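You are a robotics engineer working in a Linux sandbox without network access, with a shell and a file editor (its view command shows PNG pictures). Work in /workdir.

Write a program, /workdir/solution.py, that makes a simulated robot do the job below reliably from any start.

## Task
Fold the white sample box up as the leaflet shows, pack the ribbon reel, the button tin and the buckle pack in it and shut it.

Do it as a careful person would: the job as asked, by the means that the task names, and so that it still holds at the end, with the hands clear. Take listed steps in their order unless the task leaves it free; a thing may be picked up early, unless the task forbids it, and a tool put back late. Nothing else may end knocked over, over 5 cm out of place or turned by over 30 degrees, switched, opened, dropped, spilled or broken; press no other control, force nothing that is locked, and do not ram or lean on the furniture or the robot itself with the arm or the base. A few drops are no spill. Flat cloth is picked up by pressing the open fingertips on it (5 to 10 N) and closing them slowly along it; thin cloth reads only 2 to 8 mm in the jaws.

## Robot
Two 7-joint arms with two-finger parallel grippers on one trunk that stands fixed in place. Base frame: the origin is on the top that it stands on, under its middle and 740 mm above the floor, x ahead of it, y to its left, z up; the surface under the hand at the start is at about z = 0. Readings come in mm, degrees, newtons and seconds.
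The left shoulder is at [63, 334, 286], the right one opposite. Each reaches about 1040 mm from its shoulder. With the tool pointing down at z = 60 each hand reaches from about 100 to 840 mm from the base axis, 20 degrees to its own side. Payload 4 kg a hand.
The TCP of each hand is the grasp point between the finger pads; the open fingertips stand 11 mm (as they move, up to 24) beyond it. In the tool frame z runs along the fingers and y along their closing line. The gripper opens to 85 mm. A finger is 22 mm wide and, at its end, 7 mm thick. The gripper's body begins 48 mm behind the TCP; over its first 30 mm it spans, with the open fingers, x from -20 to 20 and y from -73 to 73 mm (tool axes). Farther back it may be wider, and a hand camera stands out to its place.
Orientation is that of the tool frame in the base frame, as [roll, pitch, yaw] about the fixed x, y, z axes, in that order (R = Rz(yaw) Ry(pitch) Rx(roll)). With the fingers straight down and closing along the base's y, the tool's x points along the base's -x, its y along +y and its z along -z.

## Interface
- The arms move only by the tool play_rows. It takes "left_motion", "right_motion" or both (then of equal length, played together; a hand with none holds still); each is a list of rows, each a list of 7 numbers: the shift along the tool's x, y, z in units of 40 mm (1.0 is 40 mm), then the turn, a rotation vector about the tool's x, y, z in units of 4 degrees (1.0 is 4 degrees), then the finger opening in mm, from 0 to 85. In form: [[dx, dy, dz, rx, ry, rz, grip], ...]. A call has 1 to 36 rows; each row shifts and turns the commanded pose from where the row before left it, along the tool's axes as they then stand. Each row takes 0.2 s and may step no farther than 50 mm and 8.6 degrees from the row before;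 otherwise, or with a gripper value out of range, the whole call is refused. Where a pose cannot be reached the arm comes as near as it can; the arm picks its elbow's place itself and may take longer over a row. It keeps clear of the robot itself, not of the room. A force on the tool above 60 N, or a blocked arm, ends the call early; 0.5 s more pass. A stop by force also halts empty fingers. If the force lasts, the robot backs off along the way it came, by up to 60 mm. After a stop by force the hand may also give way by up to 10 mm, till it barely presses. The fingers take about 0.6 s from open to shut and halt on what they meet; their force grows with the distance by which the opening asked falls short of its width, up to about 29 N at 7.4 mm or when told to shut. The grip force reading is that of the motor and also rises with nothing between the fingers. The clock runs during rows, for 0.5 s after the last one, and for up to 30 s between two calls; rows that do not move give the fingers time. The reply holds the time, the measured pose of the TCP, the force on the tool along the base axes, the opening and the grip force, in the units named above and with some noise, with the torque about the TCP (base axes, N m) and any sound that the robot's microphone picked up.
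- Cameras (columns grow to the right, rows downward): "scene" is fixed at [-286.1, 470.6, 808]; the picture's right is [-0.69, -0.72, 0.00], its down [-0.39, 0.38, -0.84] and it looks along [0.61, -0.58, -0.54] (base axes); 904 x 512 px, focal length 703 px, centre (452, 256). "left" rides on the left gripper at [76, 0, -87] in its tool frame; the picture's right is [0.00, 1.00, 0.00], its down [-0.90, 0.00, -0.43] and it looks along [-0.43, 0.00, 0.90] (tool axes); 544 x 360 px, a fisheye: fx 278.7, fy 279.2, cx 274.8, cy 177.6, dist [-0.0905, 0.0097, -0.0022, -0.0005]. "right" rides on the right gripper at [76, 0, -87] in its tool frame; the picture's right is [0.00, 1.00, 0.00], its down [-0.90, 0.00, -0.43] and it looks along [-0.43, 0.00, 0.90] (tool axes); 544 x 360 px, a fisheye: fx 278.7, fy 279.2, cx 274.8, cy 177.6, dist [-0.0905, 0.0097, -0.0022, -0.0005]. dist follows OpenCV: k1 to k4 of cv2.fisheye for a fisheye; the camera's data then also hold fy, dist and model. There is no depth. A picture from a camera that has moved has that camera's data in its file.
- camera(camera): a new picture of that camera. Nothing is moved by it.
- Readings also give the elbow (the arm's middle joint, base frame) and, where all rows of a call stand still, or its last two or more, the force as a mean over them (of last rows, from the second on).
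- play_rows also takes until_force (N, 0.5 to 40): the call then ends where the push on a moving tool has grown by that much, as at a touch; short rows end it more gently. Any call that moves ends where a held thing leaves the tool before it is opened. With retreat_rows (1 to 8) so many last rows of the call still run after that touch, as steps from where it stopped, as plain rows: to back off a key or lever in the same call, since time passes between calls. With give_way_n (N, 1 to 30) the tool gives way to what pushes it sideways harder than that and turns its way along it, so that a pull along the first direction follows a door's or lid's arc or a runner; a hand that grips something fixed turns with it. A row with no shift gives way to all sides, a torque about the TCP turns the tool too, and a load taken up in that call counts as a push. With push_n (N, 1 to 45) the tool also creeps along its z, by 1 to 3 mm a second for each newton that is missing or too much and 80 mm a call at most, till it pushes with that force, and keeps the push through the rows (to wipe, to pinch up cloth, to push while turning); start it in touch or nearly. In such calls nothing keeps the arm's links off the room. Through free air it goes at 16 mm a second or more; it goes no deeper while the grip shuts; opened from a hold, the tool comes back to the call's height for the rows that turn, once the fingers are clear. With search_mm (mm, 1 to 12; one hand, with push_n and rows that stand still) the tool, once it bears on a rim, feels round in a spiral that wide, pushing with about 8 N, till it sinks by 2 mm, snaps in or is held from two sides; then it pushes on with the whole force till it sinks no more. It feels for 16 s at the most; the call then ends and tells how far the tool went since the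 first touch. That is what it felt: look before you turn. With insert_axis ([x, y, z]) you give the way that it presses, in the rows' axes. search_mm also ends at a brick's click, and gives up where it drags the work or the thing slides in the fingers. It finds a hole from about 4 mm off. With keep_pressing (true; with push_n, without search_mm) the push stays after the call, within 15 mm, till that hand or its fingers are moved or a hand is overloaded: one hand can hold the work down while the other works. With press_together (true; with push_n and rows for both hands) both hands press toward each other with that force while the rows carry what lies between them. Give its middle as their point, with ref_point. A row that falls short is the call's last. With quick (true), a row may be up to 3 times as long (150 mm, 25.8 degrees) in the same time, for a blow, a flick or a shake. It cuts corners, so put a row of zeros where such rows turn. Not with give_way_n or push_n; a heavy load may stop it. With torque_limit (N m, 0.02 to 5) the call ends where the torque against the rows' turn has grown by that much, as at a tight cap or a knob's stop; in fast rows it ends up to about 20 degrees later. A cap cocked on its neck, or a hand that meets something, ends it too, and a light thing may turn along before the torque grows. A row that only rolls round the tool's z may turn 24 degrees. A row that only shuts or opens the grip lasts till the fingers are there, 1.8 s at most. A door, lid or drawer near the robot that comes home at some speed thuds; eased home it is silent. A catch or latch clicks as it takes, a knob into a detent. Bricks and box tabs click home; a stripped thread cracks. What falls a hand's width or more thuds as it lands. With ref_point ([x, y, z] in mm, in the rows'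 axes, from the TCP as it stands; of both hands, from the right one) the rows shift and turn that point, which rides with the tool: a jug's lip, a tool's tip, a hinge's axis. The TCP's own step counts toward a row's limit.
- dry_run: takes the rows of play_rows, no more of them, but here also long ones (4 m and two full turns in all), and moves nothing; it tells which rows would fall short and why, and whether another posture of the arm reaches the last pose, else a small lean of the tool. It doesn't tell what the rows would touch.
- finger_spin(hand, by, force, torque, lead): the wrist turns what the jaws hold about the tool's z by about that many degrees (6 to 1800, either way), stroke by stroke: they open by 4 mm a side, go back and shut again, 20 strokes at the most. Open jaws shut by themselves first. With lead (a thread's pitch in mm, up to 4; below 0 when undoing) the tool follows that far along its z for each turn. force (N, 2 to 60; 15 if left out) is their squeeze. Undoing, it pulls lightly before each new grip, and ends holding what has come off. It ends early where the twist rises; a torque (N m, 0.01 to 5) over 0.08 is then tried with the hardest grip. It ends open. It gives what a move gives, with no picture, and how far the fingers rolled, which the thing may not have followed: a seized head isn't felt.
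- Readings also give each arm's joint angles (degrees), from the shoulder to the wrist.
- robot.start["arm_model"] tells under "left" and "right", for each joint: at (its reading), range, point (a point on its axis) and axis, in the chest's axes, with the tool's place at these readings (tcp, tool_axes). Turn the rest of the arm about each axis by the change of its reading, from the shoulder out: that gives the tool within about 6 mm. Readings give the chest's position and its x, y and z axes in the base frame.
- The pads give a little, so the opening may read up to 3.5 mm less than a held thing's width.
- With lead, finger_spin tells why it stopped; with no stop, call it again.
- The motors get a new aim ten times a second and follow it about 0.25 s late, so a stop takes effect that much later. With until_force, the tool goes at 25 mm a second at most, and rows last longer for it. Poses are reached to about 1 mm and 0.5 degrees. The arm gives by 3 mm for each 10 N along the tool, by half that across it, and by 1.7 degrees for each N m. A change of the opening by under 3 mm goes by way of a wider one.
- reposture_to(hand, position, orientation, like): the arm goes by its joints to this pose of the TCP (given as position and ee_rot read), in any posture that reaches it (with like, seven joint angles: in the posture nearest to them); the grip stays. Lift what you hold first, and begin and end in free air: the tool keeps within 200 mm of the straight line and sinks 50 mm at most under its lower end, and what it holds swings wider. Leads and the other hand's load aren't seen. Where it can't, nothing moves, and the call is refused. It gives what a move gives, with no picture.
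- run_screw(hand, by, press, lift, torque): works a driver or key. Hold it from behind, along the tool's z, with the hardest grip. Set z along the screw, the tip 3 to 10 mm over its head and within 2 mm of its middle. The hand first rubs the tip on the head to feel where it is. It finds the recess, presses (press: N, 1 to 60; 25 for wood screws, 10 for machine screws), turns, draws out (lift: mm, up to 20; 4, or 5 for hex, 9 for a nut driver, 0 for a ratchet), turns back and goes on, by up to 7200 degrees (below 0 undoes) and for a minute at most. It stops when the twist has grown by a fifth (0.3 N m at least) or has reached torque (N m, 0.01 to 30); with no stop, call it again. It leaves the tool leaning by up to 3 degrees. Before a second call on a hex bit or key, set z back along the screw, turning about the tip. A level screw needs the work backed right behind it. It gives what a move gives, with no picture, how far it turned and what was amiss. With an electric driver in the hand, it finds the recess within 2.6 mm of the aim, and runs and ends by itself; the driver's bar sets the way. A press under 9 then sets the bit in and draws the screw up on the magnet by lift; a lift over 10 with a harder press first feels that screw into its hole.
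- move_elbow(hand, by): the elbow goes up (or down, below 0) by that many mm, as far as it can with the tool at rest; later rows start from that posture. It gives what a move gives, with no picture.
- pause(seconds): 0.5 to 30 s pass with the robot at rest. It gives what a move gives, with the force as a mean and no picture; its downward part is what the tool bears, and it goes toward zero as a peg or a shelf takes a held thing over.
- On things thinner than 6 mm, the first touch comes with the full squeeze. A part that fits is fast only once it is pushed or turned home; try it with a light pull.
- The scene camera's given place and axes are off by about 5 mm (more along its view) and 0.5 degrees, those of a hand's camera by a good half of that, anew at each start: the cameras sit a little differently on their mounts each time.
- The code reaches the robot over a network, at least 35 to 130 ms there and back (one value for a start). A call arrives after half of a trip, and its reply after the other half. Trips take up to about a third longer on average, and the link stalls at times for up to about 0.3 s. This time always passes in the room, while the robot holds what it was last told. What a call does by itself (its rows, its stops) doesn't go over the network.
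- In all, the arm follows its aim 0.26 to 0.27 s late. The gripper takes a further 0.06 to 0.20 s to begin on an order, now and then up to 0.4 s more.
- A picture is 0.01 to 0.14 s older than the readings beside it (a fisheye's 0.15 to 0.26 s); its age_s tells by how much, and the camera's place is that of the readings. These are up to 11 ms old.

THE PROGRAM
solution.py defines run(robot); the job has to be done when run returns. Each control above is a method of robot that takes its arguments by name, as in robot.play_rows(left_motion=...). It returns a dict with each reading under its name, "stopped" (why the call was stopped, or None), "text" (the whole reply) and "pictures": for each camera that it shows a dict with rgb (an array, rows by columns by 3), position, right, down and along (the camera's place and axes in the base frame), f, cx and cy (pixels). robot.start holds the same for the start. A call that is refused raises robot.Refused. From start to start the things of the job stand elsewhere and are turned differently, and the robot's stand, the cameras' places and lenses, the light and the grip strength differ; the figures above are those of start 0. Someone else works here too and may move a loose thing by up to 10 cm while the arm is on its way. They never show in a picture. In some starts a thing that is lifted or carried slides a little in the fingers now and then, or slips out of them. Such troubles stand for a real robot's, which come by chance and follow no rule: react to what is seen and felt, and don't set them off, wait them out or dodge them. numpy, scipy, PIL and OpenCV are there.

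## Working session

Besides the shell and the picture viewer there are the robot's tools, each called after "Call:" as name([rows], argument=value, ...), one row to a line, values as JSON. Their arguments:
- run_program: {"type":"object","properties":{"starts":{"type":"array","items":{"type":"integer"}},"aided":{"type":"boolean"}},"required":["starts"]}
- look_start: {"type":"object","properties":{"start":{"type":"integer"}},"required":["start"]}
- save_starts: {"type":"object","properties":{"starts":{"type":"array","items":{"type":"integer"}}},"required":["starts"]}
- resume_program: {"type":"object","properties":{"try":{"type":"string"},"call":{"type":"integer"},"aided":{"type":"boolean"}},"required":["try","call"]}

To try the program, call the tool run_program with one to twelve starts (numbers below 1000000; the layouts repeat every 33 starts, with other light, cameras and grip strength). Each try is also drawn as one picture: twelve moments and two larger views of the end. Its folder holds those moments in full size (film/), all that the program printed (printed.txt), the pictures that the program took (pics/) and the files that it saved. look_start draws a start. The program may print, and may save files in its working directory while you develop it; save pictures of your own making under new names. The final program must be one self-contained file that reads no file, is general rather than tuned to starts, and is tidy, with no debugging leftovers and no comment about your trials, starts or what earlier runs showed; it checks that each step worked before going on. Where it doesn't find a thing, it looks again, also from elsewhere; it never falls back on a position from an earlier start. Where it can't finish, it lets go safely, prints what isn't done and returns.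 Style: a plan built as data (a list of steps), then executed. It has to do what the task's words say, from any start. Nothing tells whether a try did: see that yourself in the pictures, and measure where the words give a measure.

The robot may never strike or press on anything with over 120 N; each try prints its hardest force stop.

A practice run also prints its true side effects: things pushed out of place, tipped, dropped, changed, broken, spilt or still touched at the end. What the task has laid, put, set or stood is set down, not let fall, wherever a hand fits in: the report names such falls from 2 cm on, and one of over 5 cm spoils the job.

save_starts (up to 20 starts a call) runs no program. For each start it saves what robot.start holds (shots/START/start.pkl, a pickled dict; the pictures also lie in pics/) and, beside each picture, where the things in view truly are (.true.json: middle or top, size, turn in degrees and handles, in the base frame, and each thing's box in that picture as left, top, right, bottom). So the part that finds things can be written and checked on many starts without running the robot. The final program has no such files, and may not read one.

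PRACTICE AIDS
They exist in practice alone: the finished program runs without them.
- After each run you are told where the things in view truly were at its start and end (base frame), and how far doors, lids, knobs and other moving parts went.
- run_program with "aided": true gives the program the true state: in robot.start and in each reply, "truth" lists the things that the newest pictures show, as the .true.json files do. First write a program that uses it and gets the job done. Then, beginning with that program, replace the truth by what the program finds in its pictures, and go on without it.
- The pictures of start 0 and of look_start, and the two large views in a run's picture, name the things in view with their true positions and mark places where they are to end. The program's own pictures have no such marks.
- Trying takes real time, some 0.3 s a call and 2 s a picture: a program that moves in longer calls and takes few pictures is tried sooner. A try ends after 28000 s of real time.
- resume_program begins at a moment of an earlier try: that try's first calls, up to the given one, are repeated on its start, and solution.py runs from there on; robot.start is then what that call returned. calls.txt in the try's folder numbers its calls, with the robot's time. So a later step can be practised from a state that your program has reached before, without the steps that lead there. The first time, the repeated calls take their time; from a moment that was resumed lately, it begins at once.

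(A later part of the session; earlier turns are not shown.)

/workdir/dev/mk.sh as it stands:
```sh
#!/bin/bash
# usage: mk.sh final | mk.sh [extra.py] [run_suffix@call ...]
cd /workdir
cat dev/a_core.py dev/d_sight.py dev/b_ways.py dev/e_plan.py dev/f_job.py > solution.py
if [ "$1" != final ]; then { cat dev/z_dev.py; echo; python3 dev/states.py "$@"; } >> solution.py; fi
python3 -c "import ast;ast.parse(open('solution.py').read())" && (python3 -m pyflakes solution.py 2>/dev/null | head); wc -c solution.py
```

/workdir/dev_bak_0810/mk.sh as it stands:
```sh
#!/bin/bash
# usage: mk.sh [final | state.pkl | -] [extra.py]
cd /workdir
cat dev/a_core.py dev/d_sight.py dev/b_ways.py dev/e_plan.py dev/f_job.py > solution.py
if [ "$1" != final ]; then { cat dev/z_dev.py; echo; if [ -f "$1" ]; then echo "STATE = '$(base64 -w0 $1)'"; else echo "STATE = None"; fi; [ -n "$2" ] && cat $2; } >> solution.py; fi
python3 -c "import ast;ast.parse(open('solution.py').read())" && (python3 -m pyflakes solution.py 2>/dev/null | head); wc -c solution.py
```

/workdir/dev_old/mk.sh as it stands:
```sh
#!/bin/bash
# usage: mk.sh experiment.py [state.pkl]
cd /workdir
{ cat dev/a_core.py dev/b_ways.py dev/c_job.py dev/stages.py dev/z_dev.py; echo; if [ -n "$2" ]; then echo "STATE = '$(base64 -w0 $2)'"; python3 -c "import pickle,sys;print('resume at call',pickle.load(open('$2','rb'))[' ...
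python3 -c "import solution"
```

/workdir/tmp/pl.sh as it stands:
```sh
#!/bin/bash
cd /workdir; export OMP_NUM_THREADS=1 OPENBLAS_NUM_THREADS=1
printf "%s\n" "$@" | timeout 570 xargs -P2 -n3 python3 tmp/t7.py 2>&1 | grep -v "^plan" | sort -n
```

```bash
cd /workdir; cat dev/d_sight.py; dev/mk.sh
```

```text
# ---------------------------------------------------------------- seeing

CAMERAS = HANDS + ("scene",)


class View:
    """A picture as planes of lightness and colour; what the robot itself hides is NaN in them."""

    def __init__(self, camera, data, balls):
        self.camera = camera
        self.position = vec(*data["position"])
        self.axes = np.array([data[key] for key in ("right", "down", "along")])
        self.focal, self.centre = vec(data["f"], data.get("fy", data["f"])), vec(data["cx"], data["cy"])
        self.lens = data.get("dist")
        rgb = data["rgb"].astype(np.float32)
        red, green, blue = np.log(cv2.GaussianBlur(rgb, (0, 0), 1.2) + 4).transpose(2, 0, 1)
        self.light = np.log(cv2.GaussianBlur(rgb, (0, 0), 0.6).mean(2) + 4)
        self.green, self.warm, self.red = green - 0.58 * red - 0.42 * blue, red - blue, red - green
        self.plain = (np.maximum(red, green) < np.log(246)) & (self.light > np.log(60)) & (self.warm < 0.48)
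        self.rays = self.cast_rays()
        self.hidden = self.covered(balls)
        self.light[self.hidden] = np.nan
        self.planes = {}

    def bent(self, angle):
        """How far from the middle, in focal lengths, a ray at this angle to the axis lands."""
        if self.lens is None:
            return np.tan(np.minimum(angle, 1.4))
        return angle * np.polyval([*self.lens[::-1], 1], np.minimum(angle, 1.3) ** 2)

    def cast_rays(self):
        """The directions of every third pixel."""
        height, width = self.light.shape
        flat = (np.mgrid[1:height:3, 1:width:3][::-1].transpose(1, 2, 0) - self.centre) / self.focal
        angles = np.linspace(0, 1.3, 200)
        angle = np.interp(np.linalg.norm(flat, axis=2), self.bent(angles), angles)[..., None]
        return np.dstack([np.sin(angle) * unit(flat + 1e-9), np.cos(angle)]) @ self.axes

    def in_full(self, mask):
        return cv2.resize(mask.astype(np.uint8), self.light.shape[::-1], interpolation=cv2.INTER_NEAREST) > 0

    def covered(self, balls):
        to = balls[:, :3] - self.position
        grazing = (to ** 2).sum(1) - balls[:, 3] ** 2
        apart = grazing > 45 ** 2
        return self.in_full((self.rays @ to[apart].T > np.sqrt(grazing[apart])).any(2) | (self.rays @ self.axes[2] < cos(59)))

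    def bare_table(self, room):
        """The pixels that would show the table if the box were not there."""
        heights = np.arange(0, min(self.position[2], 280), 35)
        points = self.position + np.multiply.outer(heights - self.position[2], self.rays / np.minimum(self.rays[..., 2:], -1e-3))
        return self.in_full((room.on_table(points[0]) > 8) & (room.look_up(room.space, points) > 15).all(0)) & ~self.hidden

    def project(self, points, error=np.zeros(6)):
        """Pixels of points; error is the shift and turn of the camera on its mount."""
        q = ((points - self.position) @ self.axes.T - error[:3]) @ turn(error[3:])
        off_axis = np.hypot(q[..., :1], q[..., 1:2]) + 1e-9
        return self.centre + self.focal * q[..., :2] / off_axis * self.bent(np.arctan2(off_axis, q[..., 2:]))

    @staticmethod
    def read(plane, pixels):
        return cv2.remap(plane, pixels.astype(np.float32), None, cv2.INTER_LINEAR, borderValue=np.nan)


def mean_seen(values):
    return np.nansum(values, 0) / np.maximum(np.isfinite(values).sum(0), 1)


def level_grid(middle, cells, step, z=0.0):
    """Points (x, y, 3) of a level square with so many cells each way from its middle."""
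    grid = np.mgrid[-cells:cells + 1, -cells:cells + 1, :1][..., 0].transpose(1, 2, 0) * float(step)
    return grid + vec(middle[0], middle[1], z)


def match(evidence, points, weights, middle, span, yaws, step):
    """The pose within span of middle at which the weighted points gather the most evidence, and how much."""
    cells, rim = int(span / step), int(np.hypot(points[:, 0], points[:, 1]).max() / step) + 1
    scores = np.zeros((len(yaws), 2 * cells + 1, 2 * cells + 1))
    for z in np.unique(points[:, 2]):
        layer = evidence(level_grid(middle, cells + rim, step, z)).astype(np.float32)
        here = points[:, 2] == z
        for score, yaw in zip(scores, yaws):
            kernel = np.zeros((2 * rim + 1, 2 * rim + 1), np.float32)
            np.add.at(kernel, tuple(np.round(points[here] @ spin(yaw).T / step).astype(int).T[:2] + rim), weights[here])
            score += cv2.matchTemplate(layer, kernel, cv2.TM_CCORR)
    k, i, j = np.unravel_index(scores.argmax(), scores.shape)
    return vec(middle[0] + (i - cells) * step, middle[1] + (j - cells) * step, yaws[k]), scores.max()


def pattern(outlines, band, step, z=0.0, depth=None):
    """Points in a flat shape (to some depth) that weigh 1 in all, and points round it that weigh -1."""
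    grid = level_grid((0, 0), int((max(abs(o).max() for o in outlines) + band) / step) + 1, step, z)
    filled = ndimage.binary_closing(np.any([inside(o, grid) for o in outlines], 0))
    core = filled & (ndimage.distance_transform_edt(filled) * step <= (depth or np.inf))
    ring = ~filled & (ndimage.distance_transform_edt(~filled) * step <= band)
    return grid[core | ring], (core / core.sum() - ring / ring.sum())[core | ring]


THINGS = {"ribbon reel": disc(52), "button tin": disc(50), "buckle pack": oblong(42, 75)}
COLOURED = {"ribbon reel": [disc(43)], "button tin": [disc(50)],
            "buckle pack": [oblong(42, 20) + vec(0, y) for y in (-27.5, 27.5)]}
CREASES = [name for name in PANELS if name != "floor"]


def card_rim(step=7):
    """For each panel, points along its edge as cut and the direction out of the panel at each."""
    rims = {}
    for name, (*_, outline) in PANELS.items():
        corners = np.c_[outline, np.full(len(outline), CARD / 2)]
        points, outward = [], []
        for a, b in zip(corners, np.roll(corners, -1, 0)):
            run = along(a, b, step)[1:-1]
            normal = np.cross(unit(b - a), Z)
            points += [*run]
            outward += [normal * np.sign(normal @ (a - corners.mean(0)))] * len(run)
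        rims[name] = np.array(points), np.array(outward)
    tabs = rims["inner"][0]
    tabs[(tabs[:, 1] == INNER_END) & (abs(abs(tabs[:, 0]) - 53) < 18), 1] -= 2.8
    return rims


RIMS = card_rim()


def pierced(outline, eye, rays):
    """Which of the rays from an eye pass through a panel; all in the panel's own frame."""
    corners = np.c_[outline, np.zeros(len(outline))]
    normals = np.cross(np.roll(corners, -1, 0) - corners, Z)
    normals = np.vstack([normals * np.sign(normals[0] @ (corners[0] - corners.mean(0))), -Z, Z])
    gaps = ((np.vstack([corners, 0 * Z, CARD * Z]) - eye) * normals).sum(1)
    rates = rays @ normals.T + 1e-9
    return np.where(rates < 0, gaps / rates, 0).max(1) < np.where(rates > 0, gaps / rates, np.inf).min(1)


class Sight:
    """Finds things in pictures.  It keeps an estimate, with its spread, of the box's pose, of the angles
    of its creases and of how each camera sits on its mount."""

    def __init__(self):
        self.state = np.zeros(3 + len(CREASES) + 6 * len(CAMERAS))
        self.spread = np.diag(np.r_[np.full(3 + len(CREASES), 0.2), [1.6, 1.6, 3.6, 0.2, 0.2, 0.25] * 2, 6, 6, 10, 0.6, 0.6, 0.6] ** 2)
        self.table_green, self.room = {}, None

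    @property
    def box(self):
        return self.state[:3].copy()

    @property
    def angles(self):
        return dict(zip(CREASES, self.state[3:]))

    @staticmethod
    def mount(camera):
        return 3 + len(CREASES) + 6 * CAMERAS.index(camera) + np.arange(6)

    def expect(self, index, value, doubt):
        self.state[index] = value
        self.spread[index, :] = self.spread[:, index] = 0
        self.spread[index, index] = np.square(doubt)

    def expect_box(self, pose, doubt):
        self.expect([0, 1, 2], pose, vec(doubt, doubt, doubt / 3))

    def expect_angle(self, name, angle, doubt):
        self.expect(3 + CREASES.index(name), angle, doubt)

    def learn_table_colour(self, views):
        """For each camera: the table is the greenest of the large, dull areas."""
        for camera in CAMERAS:
            green = np.concatenate([v.green[v.plain & ~v.hidden] for v in views if v.camera == camera])
            counts, edges = np.histogram(green, 200, (-0.1, 0.1))
            counts = ndimage.gaussian_filter1d(counts.astype(float), 2)
            peaks = np.flatnonzero((counts == ndimage.maximum_filter1d(counts, 9)) & (counts > 0.2 * counts.max()))
            self.table_green[camera] = edges[peaks[-1]]

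    def plane(self, view, kind):
        """How much each pixel looks like a kind of thing."""
        if kind not in view.planes:
            view.planes[kind] = np.where(view.hidden, np.nan, self.likeness(view, kind)).astype(np.float32)
        return view.planes[kind].copy()

    def likeness(self, view, kind):
        tint = view.green - self.table_green[view.camera]
        table = view.plain & (abs(tint) < 0.014) & ~view.hidden
        usual, warmth = (np.median(view.light[table]), np.median(view.warm[table])) if table.sum() > 2000 else (5.0, 0.25)
        table &= view.light < usual + 0.27
        if kind == "table":
            return table
        if kind == "card":
            return 1.0 * (~table & (view.light > usual + 0.05) & (view.warm < 0.42)) - table
        if kind == "covered table":
            signs = [(view.light - usual - 0.28) / 0.04, (-0.011 - tint) / 0.005, (view.warm - warmth - 0.13) / 0.05]
            return np.clip(np.max(signs, 0), -1, 1) * (view.light > usual - 1) * (view.bare_table(self.room) if self.room else 1)
        if kind == "board":
            value = np.clip((usual - view.light) / 0.3, -0.5, 1) + np.clip(tint / 0.025, -1, 1)
            return np.where((abs(tint) > 0.07) | (view.warm > 0.48), 1, value)
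        if kind == "ribbon reel":
            return (view.red > 0.5) & (tint < -0.25) & (view.warm - view.red < 0.25)
        if kind == "button tin":
            return ndimage.binary_fill_holes((tint > 0.075) & (view.red < 0.03) & (abs(view.warm - 0.18) < 0.22))
        return (view.warm < -0.1) & (tint < -0.03)

    def pixels(self, view, points):
        return view.project(points, self.state[self.mount(view.camera)])

    def silhouette(self, view, angles=()):
        """Where the box should be in a view, with some of its creases at other angles."""
        mask = np.zeros(view.light.shape, np.uint8)
        for name, (R, t) in panel_frames({**self.angles, **dict(angles)}).items():
            border = self.pixels(view, place(self.box, BORDERS[name] @ R.T + t))
            cv2.fillPoly(mask, [np.round(border * 8).astype(np.int32)], 1, shift=3)
        return mask

    def evidence(self, views, kind, at_box=None):
        """A function that tells how much points of the room look like a kind of thing in these views;
        at_box is what the box's own pixels are to count as."""
        planes = [self.plane(view, kind) for view in views]
        for view, plane in zip(views, planes if at_box is not None else []):
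            plane[cv2.dilate(self.silhouette(view), np.ones((7, 7), np.uint8)) > view.hidden] = at_box
        return lambda points: mean_seen(np.array([v.read(plane, self.pixels(v, points)) for v, plane in zip(views, planes)]))

    def find_table(self, views):
        """The table's pose, with y toward either long edge."""
        evidence = self.evidence(views, "table")
        pose, _ = match(evidence, *pattern([TABLE], 80, 16), (0, 0), 800, np.arange(0, 180, 2.0), 16)
        return match(evidence, *pattern([TABLE], 24, 6, depth=24), pose, 42, pose[2] + np.arange(-3, 3.1, 0.5), 6)

    def find_leaflet(self, views, table):
        """The pose of the middle of the leaflet's lower edge, with y the way that it leans."""
        points, weights = pattern([oblong(LEAFLET_W, 264)], 33, 11)
        height = np.round((points[:, 1] + 132) / 33) / 9
        points = points[:, :1] * X + (height + 1 / 18)[:, None] * LEAFLET_TOP
        points[:, 2] = np.maximum(points[:, 2], 0)
        evidence = self.evidence(views, "card", -1)
        yaws = table[2] + np.r_[np.arange(-48, 49, 6), np.arange(132, 229, 6)]
        pose, _ = match(evidence, points, weights, table, 500, yaws, 12)
        return match(evidence, points, weights, pose, 25, pose[2] + np.arange(-6, 6.1, 1.5), 5)

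    def find_blank(self, views, table):
        outlines = [panel[3] for panel in PANELS.values()]
        evidence = self.evidence(views, "card")
        pose, _ = match(evidence, *pattern(outlines, 24, 8, depth=40), table, 600, np.arange(0, 360, 4.0), 8)
        return match(evidence, *pattern(outlines, 12, 3, depth=12), pose, 24, pose[2] + np.arange(-4, 4.1), 3)

    def find_thing(self, views, name, middle, span, base):
        """The pose of a trimming that rests at the height base."""
        evidence, top, round_ = self.evidence(views, name), base + THING_HEIGHT, len(THINGS[name]) > 4
        yaws = [0.0] if round_ else np.arange(0, 180, 12.0)
        pose, _ = match(evidence, *pattern(COLOURED[name], 20, 4, top), middle, span, yaws, 4)
        yaws = [0.0] if round_ else pose[2] + np.arange(-14, 15, 2)
        return match(evidence, *pattern(COLOURED[name], 8, 1, top - 6), pose, 14, yaws, 1)

    def find_board(self, views, middle):
        return match(self.evidence(views, "board"), *pattern([BOARD], 12, 3, BOARD_HEIGHT, 18), middle, 120,
                     np.arange(0, 180, 2.0), 3)

    def find_clutter(self, views, table, leaflet, board):
        """Points of the table that it is covered at, by other things than the box, the leaflet and the board."""
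        grid = place(table, level_grid((0, 0), 125, 6))
        covered = self.evidence(views, "table")(grid) < 0.08
        known = (cKDTree(place(self.box, card_points({}))).query(grid)[0] < 20) | (oblong_distance(BOARD, unplace(board, grid)) < 15)
        known |= oblong_distance(oblong(LEAFLET_W, LEAFLET_HEEL[1]), unplace(leaflet, grid) - LEAFLET_HEEL / 2) < 30
        known |= np.min([segment_distance(grid, a, b) - r for a, b, r in POLE + FEET], 0) < 15
        covered &= ~known & (oblong_distance(TABLE, unplace(table, grid)) < 0)
        return grid[ndimage.binary_opening(covered, np.ones((7, 7)))]

    def outline(self, view):
        """Where the box's outline should run in a view: a function of the state that gives its points in
        the box frame, and the direction out of the box at each, in the picture."""
        eye, frames = unplace(self.box, view.position), panel_frames(self.angles)
        faces, ends, owners = [], [], []
        for name, (R, t) in frames.items():
            rim, outward = RIMS[name]
            sight = rim - (eye - t) @ R
            face = rim - CARD / 2 * np.sign(sight[:, 2] * (sight * outward).sum(1))[:, None] * Z
            past = unit(np.cross(sight, np.cross(outward, Z)))
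            past *= np.sign((past * outward).sum(1))[:, None]
            faces.append(face)
            ends.append(np.array([face, face + np.cross(outward, Z), face + 0.4 * past]) @ R.T + t)
            owners += [name] * len(rim)
        ends = np.concatenate(ends, 1)
        at, ahead, out = self.pixels(view, place(self.box, ends))
        normal = unit((ahead - at)[:, ::-1] * vec(1, -1) + 1e-9)
        normal *= np.sign((normal * (out - at)).sum(1))[:, None]
        beside = view.read(np.float32(self.silhouette(view)), at[:, None] + vec(-5, -3, 3.5, 6)[:, None] * normal[:, None])
        which = (beside[:, :2] > 0.5).all(1) & (beside[:, 2:] < 0.5).all(1)
        for name, (R, t) in frames.items():
            which[which] = ~pierced(PANELS[name][3], (eye - t) @ R, (ends[2, which] - eye) @ R)
        faces, owners = np.vstack(faces)[which], np.array(owners)[which]

        def points(state):
            return np.vstack([faces[owners == name] @ R.T + t for name, (R, t) in panel_frames(dict(zip(CREASES, state[3:]))).items()])
        return points, normal[which]

    def search(self, views, span):
        """Moves the estimate, by up to span, to where the outline best parts card from table."""
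        planes = [self.plane(view, "covered table") for view in views]
        for step in (span / 12, span / 40):
            offsets = np.mgrid[-12:13, -12:13, -6:7].reshape(3, -1).T * vec(step, step, step / 3)
            poses, score = self.box + offsets, np.zeros(len(offsets))
            for view, plane in zip(views, planes):
                points, normal = self.outline(view)
                if len(normal):
                    at = self.pixels(view, place_each(poses, points(self.state)[::3]))
                    across = (2 + 0.6 * step) * normal[::3]
                    score += np.nansum(view.read(plane, at - across) - view.read(plane, at + across), 1)
            self.expect_box(poses[score.argmax()], 1.5 * step)

    def favours(self, views, angles, rather_than):
        """From -1 to 1: how much better one set of angles than another explains the views."""
        votes = []
        for view in views:
            sign = self.silhouette(view, angles).astype(int) - self.silhouette(view, rather_than)
            clear = cv2.erode(np.uint8(sign != 0), np.ones((5, 5), np.uint8)) > view.hidden
            votes.append((sign * self.plane(view, "covered table"))[clear])
        votes = np.concatenate(votes)
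        return votes.sum() / (np.count_nonzero(votes) + 200)

    def likeliest(self, views, candidates):
        """Of some sets of the creases' angles, the one that best parts card from table; or none, if none is
        clearly better than the estimate."""
        planes = [np.nan_to_num(self.plane(view, "covered table")) for view in views] if candidates else []

        def score(angles):
            return sum(np.vdot(self.silhouette(view, angles), plane) for view, plane in zip(views, planes)) + 100 * (not angles)
        return max([{}, *candidates], key=score)

    def edges(self, view, reach):
        """Measures across the outline for a step in lightness that parts card from table.  Gives the offsets
        found, how they change with the state, and how many places were in view."""
        points, normal = self.outline(view)
        if not len(normal):
            return np.zeros(0), np.zeros((0, len(self.state))), 0

        def pixels(state):
            return view.project(place(state[:3], points(state)), state[self.mount(view.camera)])
        at = pixels(self.state)
        steps = np.arange(-reach - 5, reach + 5.1, 0.5)
        across = at[:, None] + steps[:, None] * normal[:, None]
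        lines = np.exp(view.read(view.light, across[:, 6:-6]))
        seen = np.isfinite(lines).all(1)
        lines = np.nan_to_num(lines, nan=1.0)
        covered = np.nan_to_num(view.read(self.plane(view, "covered table"), across))
        parting = np.clip(ndimage.correlate1d(covered, np.repeat([1, 0, -1], (7, 3, 7)) / 14, 1)[:, 8:-8], 0, 1)
        fall, steps = (lines[:, :-4] - lines[:, 4:]) / lines.max(1, keepdims=True), steps[8:-8]
        merit = np.sqrt(abs(fall)) * np.where(fall > 0, 1, parting) * (0.3 + parting)
        best = (merit * (1 - 0.5 * (steps / (reach + 1)) ** 2))[:, 2:-2].argmax(1) + 2
        peak = np.take_along_axis(fall, best[:, None] + np.arange(-2, 3), 1)
        peak *= np.sign(peak[:, 2:3])
        _, slope, curve = np.polynomial.polynomial.polyfit(np.linspace(-1, 1, 5), peak.T, 2)
        summit = -slope / np.minimum(2 * curve, -1e-6)
        offset = steps[best] + summit
        good = seen & (peak[:, 2] > 0.05) & (abs(summit) < 0.8) & (lines.min(1) > 40)
        slopes = np.zeros((len(at), len(self.state)))
        for i in np.r_[:3 + len(CREASES), self.mount(view.camera)]:
            slopes[:, i] = ((pixels(self.state + 0.1 * np.eye(len(self.state))[i]) - at) * normal).sum(1) / 0.1
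        return offset[good], slopes[good], seen.sum()

    def fit(self, views):
        """Improves the estimate by the box's outline in these views.  Gives the share of the outline that
        agrees with it, and how many places of it were in view."""
        before, belief = self.state.copy(), np.linalg.inv(self.spread)
        for reach, scale in ((10, 4.0), (6, 2.0), (4, 1.0), (3, 0.7)):
            offsets, slopes, counts = zip(*[self.edges(view, reach) for view in views])
            offsets, slopes, change = np.concatenate(offsets), np.vstack(slopes), np.zeros(len(before))
            for _ in range(6):
                misfit = offsets - slopes @ change
                weighted = slopes.T / (1 + (misfit / scale) ** 2) ** 2 / (2.5 * scale) ** 2
                knowledge = belief + weighted @ slopes
                change = np.linalg.solve(knowledge, weighted @ offsets + belief @ (before - self.state))
            self.state += change
        self.spread = np.linalg.inv(knowledge)
        return (abs(misfit) < 1.5).sum() / max(sum(counts), 1), sum(counts)
104427 solution.py
```

```bash
cd /workdir; time tmp/pl.sh 0 2 3 9 10 14 2>&1 | tail -30
```

```text
0 47s rs1 >>R36 ls1 lbe1 rfe1 lfe1 rbe1 f2 f1 lw1 f2 rw2 b0 rr2 bt2 bp0 l0
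2 23s rs4 >>L6 ls2 rbe1 lfe1 rfe1 >>L35L4 lbe1 f2 >>L9 f2 f2 rw2 >>L34L5 lw2 b0 rr2 bt2 bp2 l1
3 13s ls2 >>L3 rs1 rfe1 lbe2 lfe2 >>L35 rbe4 f1 f1 lw1 rw2 f2 b0 rr2 bt2 bp2 l1
9 13s ls3 >>L19R13R2R21 rs2 lfe1 rfe2 >>R34R5 lbe1 rbe4 f4 >>L9 f2 f2 lw2 rw2 b0 rr2 bt2 bp2 l1
10 21s >>R3 rs2 >>L21 ls1 rfe1 rbe1 lbe3 >>R23 lfe2 f2 f2 f3 >>R30 lw2 rw3 b1 rr0 bt2 >>R10 bp3 l1
14 36s rs5 >>L9 ls3 rbe1 rfe5 >>R40L3 lbe1 lfe3 >>L9 f2 f2 >>R16 f2 rw2 >>R19R22 lw2 b2 rr2 bt0 bp0 l5
real	1m27.560s
user	2m37.885s
sys	0m3.029s
```

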